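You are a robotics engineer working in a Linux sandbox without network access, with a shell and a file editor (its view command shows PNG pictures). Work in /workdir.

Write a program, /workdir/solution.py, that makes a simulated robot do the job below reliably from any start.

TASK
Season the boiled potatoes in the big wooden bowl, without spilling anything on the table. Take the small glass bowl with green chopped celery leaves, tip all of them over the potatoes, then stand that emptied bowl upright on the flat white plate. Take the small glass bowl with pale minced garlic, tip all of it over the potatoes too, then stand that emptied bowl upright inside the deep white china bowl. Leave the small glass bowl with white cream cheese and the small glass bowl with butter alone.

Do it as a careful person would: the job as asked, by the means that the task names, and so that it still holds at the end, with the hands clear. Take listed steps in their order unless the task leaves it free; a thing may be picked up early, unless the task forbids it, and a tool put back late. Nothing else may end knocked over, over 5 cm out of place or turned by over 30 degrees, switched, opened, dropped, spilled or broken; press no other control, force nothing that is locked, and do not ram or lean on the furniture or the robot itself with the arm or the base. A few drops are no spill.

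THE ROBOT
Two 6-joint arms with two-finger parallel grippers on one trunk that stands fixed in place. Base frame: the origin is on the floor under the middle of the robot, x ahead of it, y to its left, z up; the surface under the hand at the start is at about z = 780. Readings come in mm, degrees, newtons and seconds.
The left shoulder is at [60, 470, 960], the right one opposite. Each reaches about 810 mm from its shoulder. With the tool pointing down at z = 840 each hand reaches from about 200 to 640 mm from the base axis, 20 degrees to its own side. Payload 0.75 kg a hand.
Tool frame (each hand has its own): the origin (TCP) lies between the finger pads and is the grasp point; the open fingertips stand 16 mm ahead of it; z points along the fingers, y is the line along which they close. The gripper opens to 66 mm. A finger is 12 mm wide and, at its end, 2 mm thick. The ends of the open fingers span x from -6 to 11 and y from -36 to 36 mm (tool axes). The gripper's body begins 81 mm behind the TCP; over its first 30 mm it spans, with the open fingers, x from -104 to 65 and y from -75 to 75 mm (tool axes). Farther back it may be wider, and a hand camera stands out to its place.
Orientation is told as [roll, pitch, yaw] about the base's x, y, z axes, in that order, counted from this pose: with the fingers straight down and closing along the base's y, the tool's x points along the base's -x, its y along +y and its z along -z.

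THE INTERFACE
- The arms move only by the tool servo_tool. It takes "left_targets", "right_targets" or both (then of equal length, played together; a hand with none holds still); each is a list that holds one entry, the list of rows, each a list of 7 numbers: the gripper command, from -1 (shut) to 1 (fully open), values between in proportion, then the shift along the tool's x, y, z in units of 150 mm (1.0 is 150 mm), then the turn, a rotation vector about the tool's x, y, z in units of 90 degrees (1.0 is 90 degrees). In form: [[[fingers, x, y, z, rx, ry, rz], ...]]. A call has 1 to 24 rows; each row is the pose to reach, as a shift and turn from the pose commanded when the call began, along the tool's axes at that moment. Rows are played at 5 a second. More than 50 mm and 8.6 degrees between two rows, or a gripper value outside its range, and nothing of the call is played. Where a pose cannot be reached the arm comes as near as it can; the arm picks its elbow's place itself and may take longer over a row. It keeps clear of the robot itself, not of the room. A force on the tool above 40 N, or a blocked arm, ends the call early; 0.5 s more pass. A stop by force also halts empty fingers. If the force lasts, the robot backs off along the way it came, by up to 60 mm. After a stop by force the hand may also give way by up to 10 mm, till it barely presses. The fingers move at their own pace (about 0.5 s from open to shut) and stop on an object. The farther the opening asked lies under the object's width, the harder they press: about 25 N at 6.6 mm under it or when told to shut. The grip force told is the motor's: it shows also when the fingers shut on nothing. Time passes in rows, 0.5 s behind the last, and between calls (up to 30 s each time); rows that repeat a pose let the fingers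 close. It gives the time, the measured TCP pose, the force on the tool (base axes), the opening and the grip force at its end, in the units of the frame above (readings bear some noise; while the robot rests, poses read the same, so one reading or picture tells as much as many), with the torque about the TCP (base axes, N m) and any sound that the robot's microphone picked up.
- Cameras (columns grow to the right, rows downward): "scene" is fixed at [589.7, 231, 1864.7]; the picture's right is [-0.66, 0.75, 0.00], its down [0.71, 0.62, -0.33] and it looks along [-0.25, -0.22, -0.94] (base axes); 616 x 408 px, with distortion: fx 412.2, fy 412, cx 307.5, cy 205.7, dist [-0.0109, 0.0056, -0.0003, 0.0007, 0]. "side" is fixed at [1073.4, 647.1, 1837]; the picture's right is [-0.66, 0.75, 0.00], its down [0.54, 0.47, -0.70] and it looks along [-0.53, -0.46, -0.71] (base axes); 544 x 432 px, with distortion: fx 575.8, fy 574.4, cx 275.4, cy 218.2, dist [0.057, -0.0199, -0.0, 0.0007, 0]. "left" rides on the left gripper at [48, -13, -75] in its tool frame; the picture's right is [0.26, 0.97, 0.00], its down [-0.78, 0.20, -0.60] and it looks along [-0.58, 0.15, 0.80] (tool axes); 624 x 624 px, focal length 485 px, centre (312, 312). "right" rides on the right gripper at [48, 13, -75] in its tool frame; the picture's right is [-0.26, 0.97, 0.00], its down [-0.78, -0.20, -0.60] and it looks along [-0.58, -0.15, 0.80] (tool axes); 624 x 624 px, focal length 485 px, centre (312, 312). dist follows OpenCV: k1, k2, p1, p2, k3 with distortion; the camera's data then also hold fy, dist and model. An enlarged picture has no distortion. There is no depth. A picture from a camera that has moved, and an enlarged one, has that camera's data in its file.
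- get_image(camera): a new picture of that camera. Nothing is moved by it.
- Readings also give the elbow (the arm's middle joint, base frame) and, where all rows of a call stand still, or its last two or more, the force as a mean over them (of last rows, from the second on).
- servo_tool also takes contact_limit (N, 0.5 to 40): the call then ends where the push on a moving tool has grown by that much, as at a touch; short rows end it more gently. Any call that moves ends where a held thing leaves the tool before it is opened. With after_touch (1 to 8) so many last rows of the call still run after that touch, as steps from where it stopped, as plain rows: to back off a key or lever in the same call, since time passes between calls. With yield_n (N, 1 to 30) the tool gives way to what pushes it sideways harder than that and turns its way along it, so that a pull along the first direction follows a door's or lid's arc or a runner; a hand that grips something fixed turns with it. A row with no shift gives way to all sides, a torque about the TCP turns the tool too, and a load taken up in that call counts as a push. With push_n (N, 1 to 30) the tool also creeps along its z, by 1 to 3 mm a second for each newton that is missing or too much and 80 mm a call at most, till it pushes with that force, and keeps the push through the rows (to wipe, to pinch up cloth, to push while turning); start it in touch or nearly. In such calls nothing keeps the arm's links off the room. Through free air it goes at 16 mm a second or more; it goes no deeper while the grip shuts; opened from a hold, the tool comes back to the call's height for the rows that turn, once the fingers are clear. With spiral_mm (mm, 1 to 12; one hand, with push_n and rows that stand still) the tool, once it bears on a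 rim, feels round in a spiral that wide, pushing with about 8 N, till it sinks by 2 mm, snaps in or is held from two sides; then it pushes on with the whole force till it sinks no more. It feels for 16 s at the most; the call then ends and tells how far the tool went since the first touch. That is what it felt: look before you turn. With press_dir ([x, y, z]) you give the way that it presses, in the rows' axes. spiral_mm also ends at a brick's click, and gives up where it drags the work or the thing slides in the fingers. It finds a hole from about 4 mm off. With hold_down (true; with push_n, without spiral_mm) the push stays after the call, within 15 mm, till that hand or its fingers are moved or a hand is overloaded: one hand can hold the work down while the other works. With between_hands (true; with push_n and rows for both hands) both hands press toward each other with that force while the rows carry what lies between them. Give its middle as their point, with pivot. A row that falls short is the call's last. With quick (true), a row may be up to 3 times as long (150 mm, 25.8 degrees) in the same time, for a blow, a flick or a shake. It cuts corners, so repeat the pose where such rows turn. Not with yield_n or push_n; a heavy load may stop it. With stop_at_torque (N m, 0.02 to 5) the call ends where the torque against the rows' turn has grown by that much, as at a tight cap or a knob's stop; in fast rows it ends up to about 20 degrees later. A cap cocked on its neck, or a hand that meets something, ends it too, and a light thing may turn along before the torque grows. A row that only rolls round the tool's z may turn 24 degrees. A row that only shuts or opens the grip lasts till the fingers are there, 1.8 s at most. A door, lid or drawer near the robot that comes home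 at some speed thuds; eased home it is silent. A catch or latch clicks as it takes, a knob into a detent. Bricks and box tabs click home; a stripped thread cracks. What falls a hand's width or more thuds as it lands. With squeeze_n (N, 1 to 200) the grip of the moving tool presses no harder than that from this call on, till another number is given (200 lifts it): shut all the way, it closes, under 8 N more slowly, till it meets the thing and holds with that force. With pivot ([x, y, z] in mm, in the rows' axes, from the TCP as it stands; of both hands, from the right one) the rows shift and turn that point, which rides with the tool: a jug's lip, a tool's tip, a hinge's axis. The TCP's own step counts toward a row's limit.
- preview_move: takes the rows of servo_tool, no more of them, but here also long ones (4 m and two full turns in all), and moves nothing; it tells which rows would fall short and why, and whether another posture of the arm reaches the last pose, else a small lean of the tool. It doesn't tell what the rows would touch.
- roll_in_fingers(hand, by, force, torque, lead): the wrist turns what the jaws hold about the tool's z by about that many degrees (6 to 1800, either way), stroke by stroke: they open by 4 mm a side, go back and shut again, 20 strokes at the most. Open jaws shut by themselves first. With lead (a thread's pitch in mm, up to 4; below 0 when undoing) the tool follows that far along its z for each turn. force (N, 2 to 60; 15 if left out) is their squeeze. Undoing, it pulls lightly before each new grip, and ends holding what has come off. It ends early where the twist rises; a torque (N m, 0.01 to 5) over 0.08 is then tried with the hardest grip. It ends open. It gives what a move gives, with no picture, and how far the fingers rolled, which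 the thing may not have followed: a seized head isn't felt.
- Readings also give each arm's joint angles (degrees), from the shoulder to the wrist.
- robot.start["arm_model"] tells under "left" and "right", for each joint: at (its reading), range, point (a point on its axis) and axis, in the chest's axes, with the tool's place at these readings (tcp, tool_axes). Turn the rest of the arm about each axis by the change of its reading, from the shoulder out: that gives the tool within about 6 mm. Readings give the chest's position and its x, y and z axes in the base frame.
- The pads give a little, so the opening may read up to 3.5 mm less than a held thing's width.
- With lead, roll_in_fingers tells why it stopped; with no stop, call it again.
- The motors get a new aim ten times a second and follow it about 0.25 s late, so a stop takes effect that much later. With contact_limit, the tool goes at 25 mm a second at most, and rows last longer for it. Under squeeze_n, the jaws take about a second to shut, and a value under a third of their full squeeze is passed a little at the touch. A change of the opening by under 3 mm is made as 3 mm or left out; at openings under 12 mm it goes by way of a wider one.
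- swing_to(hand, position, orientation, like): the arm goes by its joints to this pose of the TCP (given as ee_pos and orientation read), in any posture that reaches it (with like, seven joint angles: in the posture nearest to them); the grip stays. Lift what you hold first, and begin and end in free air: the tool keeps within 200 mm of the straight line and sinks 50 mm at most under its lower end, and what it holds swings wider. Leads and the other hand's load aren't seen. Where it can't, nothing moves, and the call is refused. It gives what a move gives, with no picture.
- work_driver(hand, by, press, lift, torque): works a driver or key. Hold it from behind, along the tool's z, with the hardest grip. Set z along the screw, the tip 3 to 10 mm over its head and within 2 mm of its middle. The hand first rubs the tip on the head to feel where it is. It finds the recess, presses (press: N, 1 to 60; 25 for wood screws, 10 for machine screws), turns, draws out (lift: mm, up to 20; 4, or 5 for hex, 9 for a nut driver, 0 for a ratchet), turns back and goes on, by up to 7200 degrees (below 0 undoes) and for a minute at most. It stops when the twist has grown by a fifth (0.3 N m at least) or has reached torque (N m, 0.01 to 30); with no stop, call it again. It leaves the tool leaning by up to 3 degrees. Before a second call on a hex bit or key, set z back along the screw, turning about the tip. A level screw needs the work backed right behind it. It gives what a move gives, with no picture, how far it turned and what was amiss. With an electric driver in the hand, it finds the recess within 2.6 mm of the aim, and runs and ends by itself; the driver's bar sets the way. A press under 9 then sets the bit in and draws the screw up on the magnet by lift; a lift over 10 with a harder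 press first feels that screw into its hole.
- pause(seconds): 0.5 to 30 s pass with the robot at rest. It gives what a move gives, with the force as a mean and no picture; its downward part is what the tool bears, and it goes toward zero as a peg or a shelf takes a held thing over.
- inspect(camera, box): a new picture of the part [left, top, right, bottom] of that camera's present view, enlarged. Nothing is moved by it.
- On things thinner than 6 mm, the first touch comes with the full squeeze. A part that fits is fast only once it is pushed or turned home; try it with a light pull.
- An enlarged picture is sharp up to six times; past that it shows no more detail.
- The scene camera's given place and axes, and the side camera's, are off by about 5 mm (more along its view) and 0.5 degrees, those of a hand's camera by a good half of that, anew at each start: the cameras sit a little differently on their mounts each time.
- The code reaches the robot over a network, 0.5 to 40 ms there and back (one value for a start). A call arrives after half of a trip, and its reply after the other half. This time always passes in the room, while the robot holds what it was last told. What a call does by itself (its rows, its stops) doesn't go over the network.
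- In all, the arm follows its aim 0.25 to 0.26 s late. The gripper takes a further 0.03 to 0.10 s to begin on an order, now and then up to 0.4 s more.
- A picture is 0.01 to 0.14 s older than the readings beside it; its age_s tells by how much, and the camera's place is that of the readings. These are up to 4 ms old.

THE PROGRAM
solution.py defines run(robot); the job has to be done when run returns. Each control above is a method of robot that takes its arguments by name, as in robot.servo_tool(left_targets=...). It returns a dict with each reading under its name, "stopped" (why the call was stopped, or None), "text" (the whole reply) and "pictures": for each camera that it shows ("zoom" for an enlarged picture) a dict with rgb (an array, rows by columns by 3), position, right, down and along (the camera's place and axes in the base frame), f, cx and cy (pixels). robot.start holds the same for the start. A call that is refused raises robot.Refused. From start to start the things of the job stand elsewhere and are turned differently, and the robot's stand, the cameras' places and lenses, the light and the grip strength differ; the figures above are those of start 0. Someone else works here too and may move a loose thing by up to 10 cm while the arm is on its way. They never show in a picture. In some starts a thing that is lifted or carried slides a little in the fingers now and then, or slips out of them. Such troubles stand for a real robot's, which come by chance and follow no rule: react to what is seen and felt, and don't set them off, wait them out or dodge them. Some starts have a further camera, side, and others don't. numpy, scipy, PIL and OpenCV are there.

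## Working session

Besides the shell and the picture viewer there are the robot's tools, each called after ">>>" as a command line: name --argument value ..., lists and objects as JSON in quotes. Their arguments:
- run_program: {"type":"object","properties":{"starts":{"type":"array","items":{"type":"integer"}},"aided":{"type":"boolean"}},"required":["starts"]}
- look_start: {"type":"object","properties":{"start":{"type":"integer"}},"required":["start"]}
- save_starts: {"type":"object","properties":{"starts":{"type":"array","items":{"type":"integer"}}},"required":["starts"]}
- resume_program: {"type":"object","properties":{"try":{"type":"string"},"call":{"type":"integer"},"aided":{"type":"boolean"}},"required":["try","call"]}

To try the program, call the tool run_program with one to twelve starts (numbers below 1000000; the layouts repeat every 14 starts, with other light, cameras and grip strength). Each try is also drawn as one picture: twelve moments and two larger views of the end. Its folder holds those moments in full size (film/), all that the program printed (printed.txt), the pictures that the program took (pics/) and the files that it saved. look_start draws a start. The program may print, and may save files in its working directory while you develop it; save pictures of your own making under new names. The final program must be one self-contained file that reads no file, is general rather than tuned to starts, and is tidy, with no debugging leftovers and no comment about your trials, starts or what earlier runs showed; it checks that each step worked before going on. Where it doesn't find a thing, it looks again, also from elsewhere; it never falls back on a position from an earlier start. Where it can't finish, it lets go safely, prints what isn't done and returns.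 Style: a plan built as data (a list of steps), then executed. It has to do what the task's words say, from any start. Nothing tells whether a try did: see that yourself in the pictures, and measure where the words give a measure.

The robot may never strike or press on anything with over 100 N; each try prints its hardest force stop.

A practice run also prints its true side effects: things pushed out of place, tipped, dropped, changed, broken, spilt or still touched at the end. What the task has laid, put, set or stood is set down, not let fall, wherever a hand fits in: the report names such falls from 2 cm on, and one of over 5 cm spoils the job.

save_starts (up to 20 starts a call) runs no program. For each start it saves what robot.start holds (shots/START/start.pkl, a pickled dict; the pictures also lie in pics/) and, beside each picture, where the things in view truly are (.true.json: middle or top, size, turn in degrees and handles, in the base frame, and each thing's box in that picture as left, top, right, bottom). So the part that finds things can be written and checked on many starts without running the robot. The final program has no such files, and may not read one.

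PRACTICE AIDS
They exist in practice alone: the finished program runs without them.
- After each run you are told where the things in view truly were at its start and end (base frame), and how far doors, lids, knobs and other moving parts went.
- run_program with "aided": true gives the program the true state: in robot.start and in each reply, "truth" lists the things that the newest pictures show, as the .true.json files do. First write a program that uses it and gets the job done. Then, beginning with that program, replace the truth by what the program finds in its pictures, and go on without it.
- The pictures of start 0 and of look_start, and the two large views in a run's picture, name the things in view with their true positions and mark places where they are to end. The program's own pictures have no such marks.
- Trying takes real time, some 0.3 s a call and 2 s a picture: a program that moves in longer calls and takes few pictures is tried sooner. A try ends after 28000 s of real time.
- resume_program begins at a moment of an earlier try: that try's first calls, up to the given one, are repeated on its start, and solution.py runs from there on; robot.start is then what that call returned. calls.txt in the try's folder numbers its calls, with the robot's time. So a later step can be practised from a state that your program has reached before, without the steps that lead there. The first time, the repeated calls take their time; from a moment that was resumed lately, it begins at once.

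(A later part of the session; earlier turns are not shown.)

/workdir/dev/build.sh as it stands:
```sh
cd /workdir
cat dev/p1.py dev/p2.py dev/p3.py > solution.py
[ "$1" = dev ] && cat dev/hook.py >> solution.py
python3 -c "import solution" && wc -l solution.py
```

```bash
cd /workdir && sh dev/build.sh && wc -l solution.py && sed -n 1,400p solution.py
```

```text
1109 solution.py
1109 solution.py
"""Season the potatoes from two small glass bowls, and stand each emptied bowl where it belongs.

A glass bowl is wider than the jaws, so it is pinched by its wall and emptied by rolling the wrist.
The fixed cameras tell roughly where things are; the hand's camera guides the last centimetres.
Lengths are in mm, angles in degrees, places in the base frame.
"""
from dataclasses import dataclass

import cv2
import numpy as np
from scipy.optimize import least_squares
from scipy.signal import fftconvolve
from scipy.spatial import Delaunay
from scipy.spatial.transform import Rotation


# ---------------------------------------------------------------- the things and the plan

TABLE = 780.0


@dataclass(frozen=True)
class Vessel:
    """A round vessel, known by the size of its rim and by what shows inside it.
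    Its flat floor lies that high over the table, and leaves that much room round a glass bowl's foot."""
    name: str
    radius: float
    height: float
    inside: str
    floor: float = 0.0
    room: float = 0.0

    @property
    def rim_z(self):
        return TABLE + self.height

    @property
    def tight(self):
        """Whether a hand that holds a glass bowl barely fits in."""
        return self.room < 15


CELERY = Vessel("celery bowl", 43.5, 41.0, "green")
GARLIC = Vessel("garlic bowl", 43.5, 41.0, "pale grains")
WOOD = Vessel("wooden bowl", 147.0, 84.0, "brown")
PLATE = Vessel("white plate", 99.0, 19.0, "white", floor=6.0, room=35.0)
CHINA = Vessel("china bowl", 74.0, 67.0, "white", floor=8.0, room=7.0)
JUG = Vessel("milk jug", 42.0, 41.0, "milk")
GLASS_RADIUS, GLASS_HEIGHT = CELERY.radius, CELERY.height
GLASS_FOOT = 25.0       # radius of a glass bowl's foot
GLASS_FLARE = 17.0      # lean of its wall
FILL_Z = TABLE + 20.0   # level of what it holds


@dataclass(frozen=True)
class Step:
    action: str
    glass: Vessel
    target: Vessel
    words: str


PLAN = [
    Step("take", CELERY, PLATE, "take the celery bowl"),
    Step("tip", CELERY, WOOD, "tip the celery over the potatoes"),
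    Step("stand", CELERY, PLATE, "stand the celery bowl on the plate"),
    Step("take", GARLIC, CHINA, "take the garlic bowl"),
    Step("tip", GARLIC, WOOD, "tip the garlic over the potatoes"),
    Step("stand", GARLIC, CHINA, "stand the garlic bowl in the china bowl"),
    Step("check", CELERY, PLATE, "see that the celery bowl is still on the plate"),
    Step("check", GARLIC, CHINA, "see that the garlic bowl is still in the china bowl"),
]


class Setback(Exception):
    """A step did not work out, and may be tried again."""


# ---------------------------------------------------------------- geometry

UP = np.array([0.0, 0.0, 1.0])
FLAT = np.array([1.0, 1.0, 0.0])
TOOL_DOWN = np.diag([-1.0, 1.0, -1.0])


def unit(v):
    return np.asarray(v, float) / np.linalg.norm(v)


def turn(vector):
    return Rotation.from_rotvec(np.asarray(vector, float), degrees=True).as_matrix()


def turn_vector(matrix):
    return Rotation.from_matrix(matrix).as_rotvec(degrees=True)


def heading(angle):
    return np.array([np.cos(np.radians(angle)), np.sin(np.radians(angle)), 0.0])


def bearing(v):
    return np.degrees(np.arctan2(v[1], v[0]))


def angle_between(a, b):
    return np.degrees(np.arccos(np.clip(unit(a) @ unit(b), -1, 1)))


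def apart(a, b):
    """Distance of two places as seen from above."""
    return np.linalg.norm((np.asarray(a) - b)[..., :2], axis=-1)


def at_height(place, z):
    return np.array([place[0], place[1], z])


def spokes(normal, count):
    first = unit(np.cross([0.0, 1.0, 0.0] if abs(normal[1]) < 0.9 else [1.0, 0.0, 0.0], normal))
    angles = np.linspace(0, 2 * np.pi, count, endpoint=False)
    return np.outer(np.cos(angles), first) + np.outer(np.sin(angles), np.cross(normal, first))


def subdivide(start, poses, stride, twist):
    """Poses (place, axes) that lead from start through the given ones in small steps."""
    steps = []
    for (p0, r0), (p1, r1) in zip([start] + poses, poses):
        w = turn_vector(r0.T @ r1)
        n = max(1, int(np.ceil(max(np.linalg.norm(p1 - p0) / stride, np.linalg.norm(w) / twist))))
        steps += [(p0 + (p1 - p0) * k / n, r0 @ turn(w * k / n)) for k in range(1, n + 1)]
    return steps


# ---------------------------------------------------------------- reading pictures

# Corners of a finger, in tool axes from the middle of its pad.
FINGER = np.array([[x, y, z] for xs, back, z in (((-4.0, 7.0), 2.5, 18.0), ((-17.0, 15.0), 26.0, -30.0), ((-24.0, 24.0), 36.0, -60.0))
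                   for x in xs for y in (-2.0, back)])


class View:
    """A picture and the camera that took it; shift corrects the camera's place, in its own axes."""

    def __init__(self, picture, shift=(0.0, 0.0, 0.0), white=None):
        self.rgb = np.asarray(picture["rgb"], np.float32)
        self.axes = np.array([picture["right"], picture["down"], picture["along"]], float)
        self.place = np.asarray(picture["position"], float) + np.asarray(shift) @ self.axes
        self.focal = np.array([picture["f"], picture.get("fy", picture["f"])], float)
        self.centre = np.array([picture["cx"], picture["cy"]], float)
        self.dist = np.asarray(picture.get("dist", np.zeros(5)), float)
        self.size = np.array(self.rgb.shape[1::-1])
        self.white = self.colour_cast() if white is None else white
        self.masked = np.zeros(self.rgb.shape[:2], np.uint8)

    def colour_cast(self):
        pixels = self.rgb.reshape(-1, 3)[::3] + 1
        top = pixels.max(1)
        greys = pixels[(pixels.min(1) > 0.72 * top) & (top > 50) & (top < 250)]
        if len(greys) < 100:
            return np.ones(3, np.float32)
        greys = greys[greys.mean(1) >= np.median(greys.mean(1))]
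        return np.median(greys / greys.mean(1, keepdims=True), 0)

    def project(self, points):
        seen = (np.asarray(points, float) - self.place) @ self.axes.T
        depth = np.maximum(seen[..., 2], 1e-3)
        x, y = np.clip(seen[..., 0] / depth, -3, 3), np.clip(seen[..., 1] / depth, -3, 3)
        k1, k2, p1, p2, k3 = self.dist
        r2 = np.minimum(x * x + y * y, 1.5)
        gain = 1 + r2 * (k1 + r2 * (k2 + r2 * k3))
        u = x * gain + 2 * p1 * x * y + p2 * (r2 + 2 * x * x)
        v = y * gain + 2 * p2 * x * y + p1 * (r2 + 2 * y * y)
        return np.stack([u, v], -1) * self.focal + self.centre - 0.5

    def pixel_size(self, place):
        return np.linalg.norm(place - self.place) / self.focal[0]

    def mask(self, outline):
        cv2.fillPoly(self.masked, [np.rint(outline).astype(np.int32)], 1)

    def mask_fingers(self, place, axes, gap):
        """Hide the part of a hand's picture that the fingers take up."""
        for side in (1, -1):
            corners = place + ((FINGER + [0.0, gap / 2, 0.0]) * [1, side, 1]) @ axes.T
            self.mask(cv2.convexHull(self.project(corners).astype(np.float32))[:, 0])

    def sample(self, points, blur=0.0):
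        """The colours at a grid of places, and which of these places are in view."""
        uv = self.project(points).astype(np.float32)
        image = cv2.GaussianBlur(self.rgb, (0, 0), blur) if blur > 0.3 else self.rgb
        colours = cv2.remap(image, uv[..., 0], uv[..., 1], cv2.INTER_LINEAR, borderMode=cv2.BORDER_REPLICATE)
        free = cv2.remap(self.masked, uv[..., 0], uv[..., 1], cv2.INTER_NEAREST) == 0
        return colours, free & ((uv >= 1) & (uv <= self.size - 2)).all(-1)

    def plan(self, centre, half, step):
        """A level square about centre, as seen from straight above: places, colours, in view."""
        ticks = np.arange(-half, half + step / 2, step)
        grid = centre + np.stack(np.meshgrid(ticks, ticks, 0.0), -1)[:, :, 0]
        return (grid, *self.sample(grid, 0.4 * step / self.pixel_size(centre)))


def colour_mask(kind, image, white):
    """Where a plan shows that kind of stuff; pale grains show at a step of 1 mm."""
    image = (image + 4) / white
    level = np.log(image.mean(-1))
    tint = np.log(cv2.GaussianBlur(image, (0, 0), 1.5))
    yellow, red = (tint[..., 0] + tint[..., 1]) / 2 - tint[..., 2], tint[..., 0] - tint[..., 1]
    grain = cv2.GaussianBlur(np.abs(level - cv2.GaussianBlur(level, (0, 0), 1.6)), (0, 0), 1.5)
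    return {
        "green": (yellow > 0.35) & (red < 0.03),
        "pale grains": (yellow > 0.06) & (yellow < 0.28) & (np.abs(red) < 0.08) & (grain > 0.03) & (level > np.log(70)),
        "brown": (yellow > 0.35) & (red > 0.25),
        "white": (np.abs(yellow) < 0.2) & (np.abs(red) < 0.12) & (level > np.log(55)),
        "milk": (np.abs(yellow) < 0.12) & (grain < 0.015) & (level > np.log(130)),
        "purple": (yellow < -0.12) & (red > 0.06) & (level > np.log(45)),
    }[kind]


def share_within(mask, outer, inner=0.0):
    """For each pixel, the share of the mask in a ring about it."""
    ticks = np.arange(-int(outer), int(outer) + 1)
    distance = np.hypot(*np.meshgrid(ticks, ticks))
    kernel = ((distance <= outer) & (distance >= inner)).astype(float)
    return fftconvolve(mask.astype(float), kernel / kernel.sum(), mode="same")


def edge_field(image, valid, floor=0.08):
    """Edges as complex numbers: twice their direction, and a strength that levels off at 1."""
    level = np.sqrt(cv2.GaussianBlur(image, (0, 0), 0.8) + 10)
    slope = (cv2.Sobel(level, cv2.CV_32F, 1, 0) + 1j * cv2.Sobel(level, cv2.CV_32F, 0, 1)) / 8
    field = (slope ** 2).mean(-1) / ((np.abs(slope) ** 2).mean(-1) + floor ** 2)
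    return field * cv2.erode(valid.astype(np.uint8), np.ones((5, 5), np.uint8))


def ring_scores(field, radius, width):
    """For each pixel, the share of a circle about it along which edges run."""
    reach = int(radius + 3 * width + 1)
    ticks = np.arange(-reach, reach + 1)
    offset = ticks[None, :] + 1j * ticks[:, None]
    weight = np.exp(-0.5 * ((np.abs(offset) - radius) / width) ** 2)
    kernel = weight * np.exp(-2j * np.angle(offset)) / weight.sum()
    return fftconvolve(field, kernel.astype(np.complex64), mode="same").real


def peak(scores, grid):
    at = np.unravel_index(scores.argmax(), scores.shape)
    return float(scores[at]), grid[at]


def match_vessel(view, vessel, guess, reach, step=2.0, least=1.0):
    """Score and middle of the best rim of a large vessel within reach of guess.
    A rim is judged by the part that is in view, as long as that is the least share of it."""
    grid, image, valid = view.plan(guess, reach + vessel.radius + 10, step)
    radius = vessel.radius / step
    scores = ring_scores(edge_field(image, valid), radius, 0.9)
    scores /= np.maximum(share_within(valid, radius + 1, radius - 1), least)
    band = (0.95 * radius, 0.7 * radius)
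    inside = share_within(colour_mask(vessel.inside, image, view.white) & valid, *band)
    inside /= np.maximum(share_within(valid, *band), least / 2)
    return peak(scores * np.clip(inside / 0.4, 0, 1) * (apart(grid, guess) <= reach), grid)


def match_filling(view, glass, guess, reach, wood):
    """Share and middle of the patch outside the wooden bowl that looks most like that bowl's filling."""
    grid, image, valid = view.plan(at_height(guess, FILL_Z), reach + 25, 1.0)
    share = share_within(colour_mask(glass.inside, image, view.white) & valid, 22)
    return peak(share * (apart(grid, guess) <= reach) * (apart(grid, wood) > WOOD.radius), grid)


def match_ring(view, guess, reach):
    """Score and middle of the best ring of a glass bowl's size, in a picture from afar."""
    grid, image, valid = view.plan(guess, reach + GLASS_RADIUS + 8, 1.0)
    scores = ring_scores(edge_field(image, valid), GLASS_RADIUS - 1, 1.0)
    return peak(scores * (apart(grid, guess) <= reach), grid)


def match_glass(view, guess, reach, spread):
    """Score and middle of a level glass rim in a close picture; its apparent size gives its distance."""
    step = 0.6
    grid, image, valid = view.plan(guess, reach + GLASS_RADIUS * (1 + spread) + 8, step)
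    field = edge_field(image, valid)
    near = np.linalg.norm(grid - guess, axis=-1) <= reach
    radii = np.arange(1 - spread, 1 + spread + 0.06, 0.018) * GLASS_RADIUS
    rings = [ring_scores(field, r / step - 1.2, 1.3) for r in radii]
    best = (0.0, guess)
    for radius, ring, beyond in zip(radii, rings, rings[3:]):
        score, centre = peak((ring - 0.6 * np.maximum(beyond, 0)) * near, grid)
        if score > best[0]:
            best = (score, view.place + (centre - view.place) * GLASS_RADIUS / radius)
    return best


def shows_leftovers(view, glass, rim):
    """Whether a glass bowl that stands on something white holds a spot that is yellower or greener than its ground."""
    grid, image, valid = view.plan(rim - GLASS_HEIGHT / 2 * UP, 1.6 * GLASS_RADIUS, 0.5)
    outline = view.project(np.concatenate([rim + (GLASS_RADIUS + 1) * spokes(UP, 40),
                                           rim - GLASS_HEIGHT * UP + GLASS_FOOT * spokes(UP, 40)]))
    inside = valid & (Delaunay(outline).find_simplex(view.project(grid)) >= 0)
    tint = np.log(cv2.GaussianBlur(image, (0, 0), 1.5) + 4)
    red, green, blue = np.moveaxis(tint - np.median(tint[inside], 0), -1, 0)
    yellow = np.clip(64 + 250 * (green - blue - np.maximum(red - green, 0)), 0, 255).astype(np.uint8)
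    spots = cv2.erode((yellow / 250 - cv2.medianBlur(yellow, 41) / 250), cv2.getStructuringElement(cv2.MORPH_ELLIPSE, (7, 7)))
    return spots[inside].max() > (0.2 if glass.inside == "green" else 0.036)


def filling_pattern(view, rim, axes, half):
    """The fine pattern of a held bowl's filling, much the same in any light; axes are those of the bowl."""
    ticks = np.arange(-half, half, 0.3)
    image, valid = view.sample(rim + (np.stack(np.meshgrid(ticks, ticks, 0.0), -1)[:, :, 0] + [2, 0, -25]) @ axes.T)
    level = np.log(cv2.GaussianBlur(image.mean(-1), (0, 0), 1.0) + 10)
    edges = np.log(np.hypot(cv2.Sobel(level, cv2.CV_32F, 1, 0), cv2.Sobel(level, cv2.CV_32F, 0, 1)) + 0.05)
    return (edges - cv2.GaussianBlur(edges, (0, 0), 5)) * cv2.erode(valid.astype(np.uint8), np.ones((9, 9), np.uint8))


def trace_rim(view, centre, normal, window):
    """Points of the outermost clear edge near a glass rim, on up to 120 spokes."""
    rays = spokes(normal, 600)
    pixel = view.pixel_size(centre)
    radii = GLASS_RADIUS + np.arange(-window - 2 * pixel, window + 2 * pixel, pixel / 2)
    strip, valid = view.sample(centre + radii[:, None, None] * rays)
    level = cv2.GaussianBlur(np.sqrt(strip + 10), (0, 0), sigmaX=2.0, sigmaY=1.4)
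    across, along = (np.sqrt((np.gradient(level, axis=axis) ** 2).mean(-1)) for axis in (0, 1))
    along *= (pixel / 2) / (2 * np.pi * GLASS_RADIUS / len(rays))
    points = []
    for k in range(0, len(rays), 5):
        g = across[:, k]
        edges = [i for i in range(3, len(g) - 3)
                 if g[i - 1] <= g[i] > g[i + 1] and g[i] > max(0.03, 0.35 * g.max(), 2 * along[i, k])]
        if edges and valid[:, k].all():
            points.append(centre + radii[edges[-1]] * rays[k])
    return np.array(points).reshape(-1, 3)


def fit_glass(view, centre, slack):
    """Refine the rim of a standing glass bowl: the share of it that was traced, its middle and its axis.
    Its height (mm) and tilt (degrees) stay about within slack."""
    def circle(x):
        return centre + x[:3], turn([x[3], x[4], 0.0]) @ UP

    def misses(x, rays):
        middle, normal = circle(x)
        hits = view.place + rays * (((middle - view.place) @ normal) / (rays @ normal))[:, None]
        return np.linalg.norm(hits - middle, axis=1) - GLASS_RADIUS

    def residuals(x, rays, scale):
        miss = misses(x, rays) / scale
        return np.concatenate([np.sign(miss) * np.sqrt(np.log1p(miss ** 2)), x / [30.0, 30.0, slack, slack, slack]])

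    x = np.zeros(5)
    for window in (3.0, 2.0, 1.2):
        rays = trace_rim(view, *circle(x), window) - view.place
        if len(rays) < 12:
            return (0.0, *circle(x))
        x = least_squares(residuals, x, args=(rays, 0.2 * window)).x
    return (np.sum(np.abs(misses(x, rays)) < 0.42) / 120, *circle(x))


# Outline edges near the tip of one open finger, in tool axes; the other finger mirrors them.
FINGER_EDGES = np.array([[[-2.9, 33.0, 16.0], [6.7, 33.0, 16.0]],
                         [[-2.9, 33.0, 16.0], [-14.4, 33.0, -35.0]],
                         [[6.7, 34.6, 16.0], [12.3, 50.7, -15.0]]])


def match_fingers(picture, place, axes):
    """Score and shift of a hand's camera on its mount, from where it shows the open fingers."""
    view = View(picture)
    edges = np.concatenate([FINGER_EDGES, FINGER_EDGES * [1, -1, 1]])
    t = np.linspace(0.06, 0.94, 24)[:, None]
    seen = (place + (edges[:, None, 0] * (1 - t) + edges[:, None, 1] * t) @ axes.T - view.place) @ view.axes.T

    def pixels(shifts):
        d = seen - shifts[..., None, None, :]
        return d[..., :2] / d[..., 2:] * view.focal + view.centre - 0.5

    runs = np.diff(pixels(np.zeros(3))[:, [0, -1]], axis=1)[:, 0]
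    field = edge_field(view.rgb, view.masked == 0, 0.15)
    aligned = [(-field * np.exp(-2j * np.arctan2(run[1], run[0]))).real for run in runs]
    score, shift = 0.0, np.zeros(3)
    for blur, ticks in ((2.5, np.linspace(-11, 11, 31)), (1.0, np.linspace(-1.2, 1.2, 13))):
        shifts = shift + np.stack(np.meshgrid(ticks, ticks, ticks), -1).reshape(-1, 3)
        uv = np.clip(np.rint(pixels(shifts)).astype(int), 0, view.size - 1)
        scores = [cv2.GaussianBlur(m, (0, 0), blur)[uv[:, k, :, 1], uv[:, k, :, 0]].mean(-1) for k, m in enumerate(aligned)]
        score, shift = peak(np.mean(scores, 0), shifts)
    return score, shift


# ---------------------------------------------------------------- the arms

JAW_SPAN = 66.0
PARKED = np.array([-30.0, 5.0, 75.0, 0.0, 100.0, 60.0])
SAG = 20.0        # how far a rising hand stays under its command
STIFFNESS = 1.2   # N for each mm that a hand is kept from its command
SQUEEZE = 16.0    # N; a harder one would jerk a bowl that sags in the fingers, and toss its filling


class Linkage:
    """Kinematics of one arm: turntable, shoulder, elbow and a spherical wrist."""

    def __init__(self, model, chest, sense):
```

```bash
cd /workdir && sed -n 400,760p solution.py
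```

```text
    def __init__(self, model, chest, sense):
        points = np.array(model["point"]) + chest
        self.sense = sense
        self.shoulder = points[1]
        self.upper = np.linalg.norm(points[3] - points[1])
        self.fore = np.linalg.norm(points[5] - points[3])
        self.hand = np.linalg.norm(np.array(model["tcp"]) + chest - points[5])
        lean = bearing((points[3] - points[1]) @ np.stack([UP, heading(sense * model["at"][0])], 1))
        self.crank = lean - model["at"][1]
        self.limits = np.delete(np.array(model["range"]), 2, 0)

    @staticmethod
    def forearm_axes(azimuth, rise):
        ahead = heading(azimuth) * np.cos(np.radians(rise)) + UP * np.sin(np.radians(rise))
        left = heading(azimuth + 90)
        return np.stack([np.cross(left, ahead), left, ahead], 1)

    def pose(self, q):
        azimuth, lean = self.sense * q[0], np.radians(q[1] + self.crank)
        elbow = self.shoulder + self.upper * (heading(azimuth) * np.sin(lean) + UP * np.cos(lean))
        forearm = self.forearm_axes(azimuth, 90 - q[1] - q[2])
        wrist = Rotation.from_euler("ZYZ", [self.sense * q[3], q[4], self.sense * q[5]], degrees=True)
        axes = forearm @ wrist.as_matrix()
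        return elbow + self.fore * forearm[:, 2] + self.hand * axes[:, 2], axes

    def wrist(self, place, axes):
        """The wrist's place relative to the shoulder."""
        return place - self.hand * axes[:, 2] - self.shoulder

    def joints(self, place, axes):
        """Joint angles with the elbow up and the wrist bent forward; None beyond reach."""
        wrist = self.wrist(place, axes)
        out, span = np.hypot(*wrist[:2]), np.linalg.norm(wrist)
        if not 60 < span < self.upper + self.fore - 2:
            return None
        lean = np.arctan2(out, wrist[2]) - np.arccos((self.upper ** 2 + span ** 2 - self.fore ** 2) / (2 * self.upper * span))
        rise = np.degrees(np.arctan2(wrist[2] - self.upper * np.cos(lean), out - self.upper * np.sin(lean)))
        m = self.forearm_axes(bearing(wrist), rise).T @ axes
        shoulder = np.degrees(lean) - self.crank
        return np.array([self.sense * bearing(wrist), shoulder, 90 - shoulder - rise, self.sense * bearing(m[:, 2]),
                         angle_between(m[:, 2], UP), self.sense * bearing([-m[2, 0], m[2, 1]])])

    def margin(self, poses):
        """Degrees that a run of close poses keeps from limits and singular postures; below 0 it fails."""
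        q = [self.joints(*pose) for pose in poses]
        if any(row is None for row in q):
            return -1.0
        q = np.array(q)
        if np.abs(np.diff(q, axis=0)).max(initial=0) > 45:
            return -1.0
        return min((q - self.limits[:, 0]).min() - 6, (self.limits[:, 1] - q).min() - 6, q[:, 4].min() - 12, q[:, 2].min() - 12)


class Arm:
    """One arm with its hand and camera. It keeps both the pose it read last and the pose it was told."""

    def __init__(self, robot, side):
        self.robot, self.side = robot, side
        self.sense = 1 if side == "right" else -1
        self.linkage = Linkage(robot.start["arm_model"][side], np.array(robot.start["chest position"]), self.sense)
        self.trim = np.eye(3)  # turn from the hand's axes as they are read to its true ones
        self.read(robot.start)
        self.told = self.pose
        self.gap = JAW_SPAN
        self.mount_score, self.mount_shift = 0.0, np.zeros(3)
        self.rise = 0.0  # how much higher things are for this arm than they truly are

    def read(self, reply):
        self.place = np.array(reply[self.side + "_ee_pos"], float)
        self.axes = Rotation.from_euler("xyz", reply[self.side + "_orientation"], degrees=True).as_matrix() @ TOOL_DOWN @ self.trim
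        self.joints = np.delete(np.array(reply[self.side + "_joint angles"], float), 2)
        self.force = np.array(reply[self.side + "_wrist_force"], float)
        self.opening = reply[self.side + "_opening"]

    @property
    def pose(self):
        return self.place, self.axes

    def play(self, poses, **options):
        """Play the poses, one a row."""
        for first in range(0, len(poses), 24):
            part = poses[first:first + 24]
            place, axes = self.told
            rows = [[2 * self.gap / JAW_SPAN - 1, *(self.trim @ axes.T @ (p - place) / 150).tolist(),
                     *(self.trim @ turn_vector(axes.T @ r) / 90).tolist()] for p, r in part]
            reply = self.robot.servo_tool(**{self.side + "_targets": [rows]}, **options)
            self.read(reply)
            self.told = self.pose if reply["stopped"] else part[-1]
            if reply["stopped"]:
                raise Setback(f"the {self.side} arm was stopped: {reply['stopped']}")

    def follow(self, poses, stride=25.0, twist=7.0):
        self.play(subdivide(self.told, poses, stride, twist))

    def shift(self, offset, stride=25.0):
        self.follow([(self.told[0] + offset, self.told[1])], stride)

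    def steer(self, place, axes, stride=12.0):
        """Bring the pose as read to this one, allowing for how far the arm now trails its command."""
        self.follow([(self.told[0] + place - self.place, axes @ self.axes.T @ self.told[1])], stride)

    def swing(self, joints):
        """Go by the joints to a posture, in an arch over the table."""
        shares = np.linspace(0, 1, int(np.abs(joints - self.joints).max() / 2) + 2)[1:]
        arch = np.array([0, -min(10.0, np.abs(joints - self.joints).max() / 6), 0, 0, 0, 0])
        fine = [self.linkage.pose(self.joints + s * (joints - self.joints) + np.sin(np.pi * s) * arch) for s in shares]
        fine = [(place, axes @ self.trim) for place, axes in fine]
        poses = [self.told]
        for pose, following in zip(fine, fine[1:] + [None]):
            if following is None or len(subdivide(poses[-1], [following], 40.0, 8.0)) > 1:
                poses.append(pose)
        self.follow(poses[1:], 40.0, 8.0)

    def swing_to(self, place, axes):
        joints = self.linkage.joints(place, axes @ self.trim.T)
        if joints is None:
            raise Setback(f"the {self.side} arm can't reach there")
        self.swing(joints)

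    def park(self):
        """Swing aside, out of the fixed cameras' view of the table."""
        if np.abs(self.joints - PARKED).max() > 12:
            self.gap = JAW_SPAN
            self.swing(PARKED)

    def resistance(self):
        """Grows, in mm of spring, as something keeps the hand from sinking."""
        return (self.place[2] - self.told[0][2] + self.force[2] / STIFFNESS) / 2

    def set_jaws(self, gap):
        self.gap = gap
        self.play([self.told] * 4, squeeze_n=200.0)

    def shut_jaws(self):
        self.gap = 0.0
        self.play([self.told] * 7, squeeze_n=SQUEEZE)

    def calibrate(self, picture):
        """Learn how the camera sits on its mount, if this picture shows the open fingers better than any before."""
        score, shift = match_fingers(picture, *self.pose)
        if score > max(self.mount_score, 0.3):
            self.mount_score, self.mount_shift = score, shift

    def level(self, seen_up):
        """Correct the hand's axes by a thing that stands upright but looks tilted; gives the correcting turn."""
        correction = turn(np.degrees(np.cross(seen_up, UP)))
        change = self.axes.T @ correction @ self.axes
        self.trim, self.axes, self.told = self.trim @ change, self.axes @ change, (self.told[0], self.told[1] @ change)
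        return correction

    def look(self):
        picture = dict(self.robot.get_image(camera=self.side)["pictures"][self.side])
        correction = self.axes @ self.trim @ self.axes.T
        picture["position"] = self.place + correction @ (picture["position"] - self.place)
        picture.update({axis: correction @ picture[axis] for axis in ("right", "down", "along")})
        if self.mount_score < 0.5 and self.opening > JAW_SPAN - 1:
            self.calibrate(picture)
        return View(picture, self.mount_shift)

    def look_past_fingers(self):
        view = self.look()
        view.mask_fingers(*self.pose, self.opening)
        return view


# ---------------------------------------------------------------- planning the poses

# Corner points of the hand behind the fingers, in tool axes: finger roots, rail, both camera housings, wrist.
HAND_BODY = np.array([[x, y * sense, z] for sense in (1, -1) for x, y, z in (
    (-20, 40, -65), (35, 40, -65), (-22, 75, -81), (25, 75, -81), (-22, 75, -111), (25, 75, -111), (-22, 38, -81),
    (65, 25, -75), (65, 25, -111), (-63, 22, -105), (-104, 22, -93), (-113, 22, -116), (-85, 22, -135),
    (-35, 35, -150), (35, 35, -150), (-35, 35, -200), (35, 35, -200))], float)
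# Points on the backs of the fingers, as they stand when they come and go.
FINGER_BACKS = np.array([[x, y * sense, z] for sense in (1, -1) for x in (-12, 12) for y, z in ((34, -28), (39, -58))], float)
STAND_FRONT, STAND_TOP = 175.0, 840.0  # the shelf that bears the arms
GRIP_DEPTH = 10.0                      # of the grasp point under the rim
HOVER, NEAR = 105.0, 45.0              # heights over the grasp from which the hand looks
LIP = 25.0                             # of a glass bowl's lowest point over the wooden bowl's rim
FULL_TILT = 140.0                      # at which nothing stays in a glass bowl


def clearance(points, obstacles):
    """Least distance of points from the table, the stand and upright cylinders (x, y, radius, top)."""
    room = min(points[:, 2].min() - TABLE,
               np.hypot(np.maximum(points[:, 0] - STAND_FRONT, 0), np.maximum(points[:, 2] - STAND_TOP, 0)).min())
    for x, y, radius, top in obstacles:
        beside, above = apart(points, np.array([x, y, 0.0])) - radius, points[:, 2] - top
        outside = np.hypot(np.maximum(beside, 0), np.maximum(above, 0))
        room = min(room, np.where(outside > 0, outside, np.maximum(beside, above)).min())
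    return room


def hand_clearance(place, axes, obstacles):
    return clearance(place + np.concatenate([HAND_BODY, FINGER_BACKS]) @ axes.T, obstacles)


def carry_height(start, end, obstacles):
    """Height of a glass rim at which the bowl clears what stands along its way."""
    way = np.linspace(start, end, 30)
    tops = [top for x, y, radius, top in obstacles if apart(way, np.array([x, y, 0.0])).min() < radius + GLASS_RADIUS + 25]
    return max(tops + [TABLE + 60]) + GLASS_HEIGHT + 30


class Grip:
    """A pinch of a glass bowl's wall, that deep under the rim. The fingers point straight down the wall,
    so that the pads lie flat on it and the squeeze can't twist the bowl."""

    def __init__(self, sense, depth=GRIP_DEPTH, flare=GLASS_FLARE):
        self.sense, self.depth = sense, depth
        self.level = turn([sense * flare, 0.0, 0.0]) @ turn(180 * UP) @ TOOL_DOWN  # tool axes for a level bowl at azimuth 0
        pinched = (GLASS_RADIUS - 2.5) * heading(-90 * sense) + depth * self.level[:, 2]
        self.centre, self.axis = -pinched @ self.level, UP @ self.level  # of the rim, in tool axes

    def pattern(self, view, place, axes, half=14.0):
        return filling_pattern(view, self.rim(place, axes), axes @ self.level.T, half)

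    def as_slid(self, pattern, view, place, axes):
        """This grip, or a shallower one for which a hand's picture shows that pattern of the filling better."""
        grips = [Grip(self.sense, self.depth - slide) for slide in range(0, 24, 2)]
        scores = [cv2.matchTemplate(grip.pattern(view, place, axes, 21.0), pattern, cv2.TM_CCOEFF_NORMED).max() for grip in grips]
        return grips[int(np.argmax(scores))] if max(scores) > 0.2 else self

    def upright(self, rim, azimuth):
        """The hand's pose for an upright bowl at rim, with the camera's side toward azimuth."""
        return self.holding(rim, turn(UP * azimuth) @ self.level)

    def holding(self, rim, axes):
        return rim - axes @ self.centre, axes

    def overlooking(self, rim, azimuth):
        """The pose from which the camera sees a standing bowl between the open fingers."""
        axes = turn(UP * azimuth) @ self.level
        return rim - axes @ [-27.0, -6.0 * self.sense, HOVER + 5], axes

    def rim(self, place, axes):
        return place + axes @ self.centre

    def azimuth(self, axes):
        return bearing((axes @ self.level.T)[:, 0])


def choose_azimuth(arm, grip, rim, obstacles, start=None):
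    """The best azimuth for an upright bowl at rim, with the fingers about on its near side; None if there is none."""
    toward = bearing(rim - arm.linkage.shoulder)
    best = (-np.inf, None)
    for swerve in range(-160, -15, 5):
        azimuth = toward + arm.sense * swerve
        low, high = grip.upright(rim, azimuth), grip.overlooking(rim, azimuth)
        way = subdivide(start, [high], 30.0, 8.0) if start else [high]
        margin = arm.linkage.margin(way + subdivide(high, [low], 30.0, 8.0))
        room = hand_clearance(*low, obstacles)
        if margin >= 0 and room >= -5:
            best = max(best, (min(room, 22) + min(margin, 15) - 0.1 * abs(swerve + 80), azimuth))
    return best[1]


def pour_poses(arm, grip, aim, azimuth, spin, obstacles):
    """Poses that turn the bowl over with its lip above aim, and how far the stream falls short of aim.
    The fingers come to point toward azimuth, and the bowl spins under them, so that nothing runs past them."""
    poses, shortfall = [], 0.0
    for tilt in FULL_TILT * np.linspace(0, 1, 25) ** 1.3:
        spun = spin * (1 - np.exp(-tilt / 38))
        axes = turn(heading(azimuth - 90) * tilt) @ turn(UP * (azimuth - arm.sense * (90 + spun))) @ grip.level
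        axis = axes @ grip.axis
        slope = np.hypot(*axis[:2])
        hang = max(GLASS_RADIUS * slope, GLASS_HEIGHT * axis[2] + (GLASS_FOOT + 6) * slope)
        rim = aim + UP * (LIP + hang + 1.5 * SAG * max(axis[2], 0)) - FLAT * axis * (10 + GLASS_RADIUS * axis[2])
        place = rim - axes @ grip.centre
        for _ in range(3):
            place = place + UP * max(0.0, 25 - hand_clearance(place, axes, obstacles))
        wrist = arm.linkage.wrist(place, axes)
        reach = np.sqrt(max((arm.linkage.upper + arm.linkage.fore - 45) ** 2 - wrist[2] ** 2, 0))
        short = max(0.0, np.hypot(*wrist[:2]) - reach)
        poses.append((place - short * unit(FLAT * wrist), axes))
        shortfall = max(shortfall, short - 1.5 * max(0.0, 65 - tilt))
    return poses, shortfall


def choose_pour(arm, grip, aim, obstacles, start):
    """The best run of poses from an upright bowl to one turned over above aim; None if there is none."""
    toward = bearing(aim - arm.linkage.shoulder)
    best = (-np.inf, None)
    for swerve in (20, 28, 36, 44):
        for spin in (175, 150, 125):
            poses, shortfall = pour_poses(arm, grip, aim, toward + arm.sense * swerve, spin, obstacles)
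            margin = arm.linkage.margin(subdivide(start, poses[:1], 30.0, 8.0) + poses)
            merit = min(margin, 10) - 0.3 * shortfall - 0.1 * poses[-3][0][2] + 0.1 * spin
            if margin >= 0 and shortfall < 80 and merit > best[0]:
                best = (merit, poses)
    return best[1]


# ---------------------------------------------------------------- finding things

TABLE_MIDDLE = np.array([480.0, 20.0, TABLE])
TILES = [np.array([x, y, FILL_Z]) for x in (360.0, 640.0) for y in (-300.0, 30.0, 360.0)]
LOOKOUTS = np.array([[61.0, 5.0, 67.0, -3.0, 101.0, 20.0],  # postures from which a hand's camera overlooks the table
                     [54.0, 0.0, 73.0, 0.0, 107.0, 54.0],
                     [37.0, -18.0, 92.0, 0.0, 107.0, 37.0]])


class Scene:
    """Where the middles of the rims are, as the fixed cameras tell."""

    def __init__(self, robot, arms):
        self.robot, self.arms = robot, arms
        self.cameras = [name for name in ("scene", "side") if name in robot.start["pictures"]]
        self.places = {}
        self.bystanders = []     # spoon and jug as cylinders, with x and y counted from the wooden bowl
        self.bias = np.zeros(3)  # from a place in these pictures to the same place for the hands

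    def look(self, camera):
        return View(self.robot.get_image(camera=camera)["pictures"][camera])

    def enlarge(self, camera, wide, centre, half):
        corners = wide.project(centre + 1.1 * half * spokes(UP, 12))
        low = np.clip(corners.min(0), 0, wide.size - 20)
        high = np.clip(corners.max(0), low + 20, wide.size)
        reply = self.robot.inspect(camera=camera, box=[int(v) for v in (*low, *high)])
        return View(reply["pictures"]["zoom"], white=wide.white)

    def hand_views(self):
        """Pictures that the free hands take from high over the table."""
        for arm in self.arms:
            for lookout in LOOKOUTS if arm.gap > 0 else []:
                arm.swing(lookout)
                view = arm.look_past_fingers()
                arm.park()
                yield view, TABLE_MIDDLE, 520

    def wide_views(self):
        for camera in self.cameras:
            yield self.look(camera), TABLE_MIDDLE, 520
        yield from self.hand_views()

    def close_views(self, tiles):
        for camera in self.cameras:
            wide = self.look(camera)
            for tile in tiles:
                yield self.enlarge(camera, wide, tile, 215), tile, 200
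        yield from self.hand_views()

    def find_vessels(self, vessels):
        missing = list(vessels)
        for view, centre, reach in self.wide_views():
            for vessel in list(missing):
                score, place = match_vessel(view, vessel, at_height(centre, vessel.rim_z), reach, least=0.75)
                if score > 0.66:
                    self.places[vessel] = place
                    missing.remove(vessel)
                    if vessel is WOOD:
                        self.bystanders = self.find_bystanders(view, place) or self.bystanders
            if not missing:
                return
        raise Setback(f"the {missing[0].name} isn't to be seen")

    @staticmethod
    def find_bystanders(view, wood):
        """The spoon that leans in the wooden bowl, and the jug beside it."""
        grid, image, valid = view.plan(wood + 25 * UP, 260, 2.0)
        spoon = (grid - wood)[colour_mask("purple", image, view.white) & valid]
```

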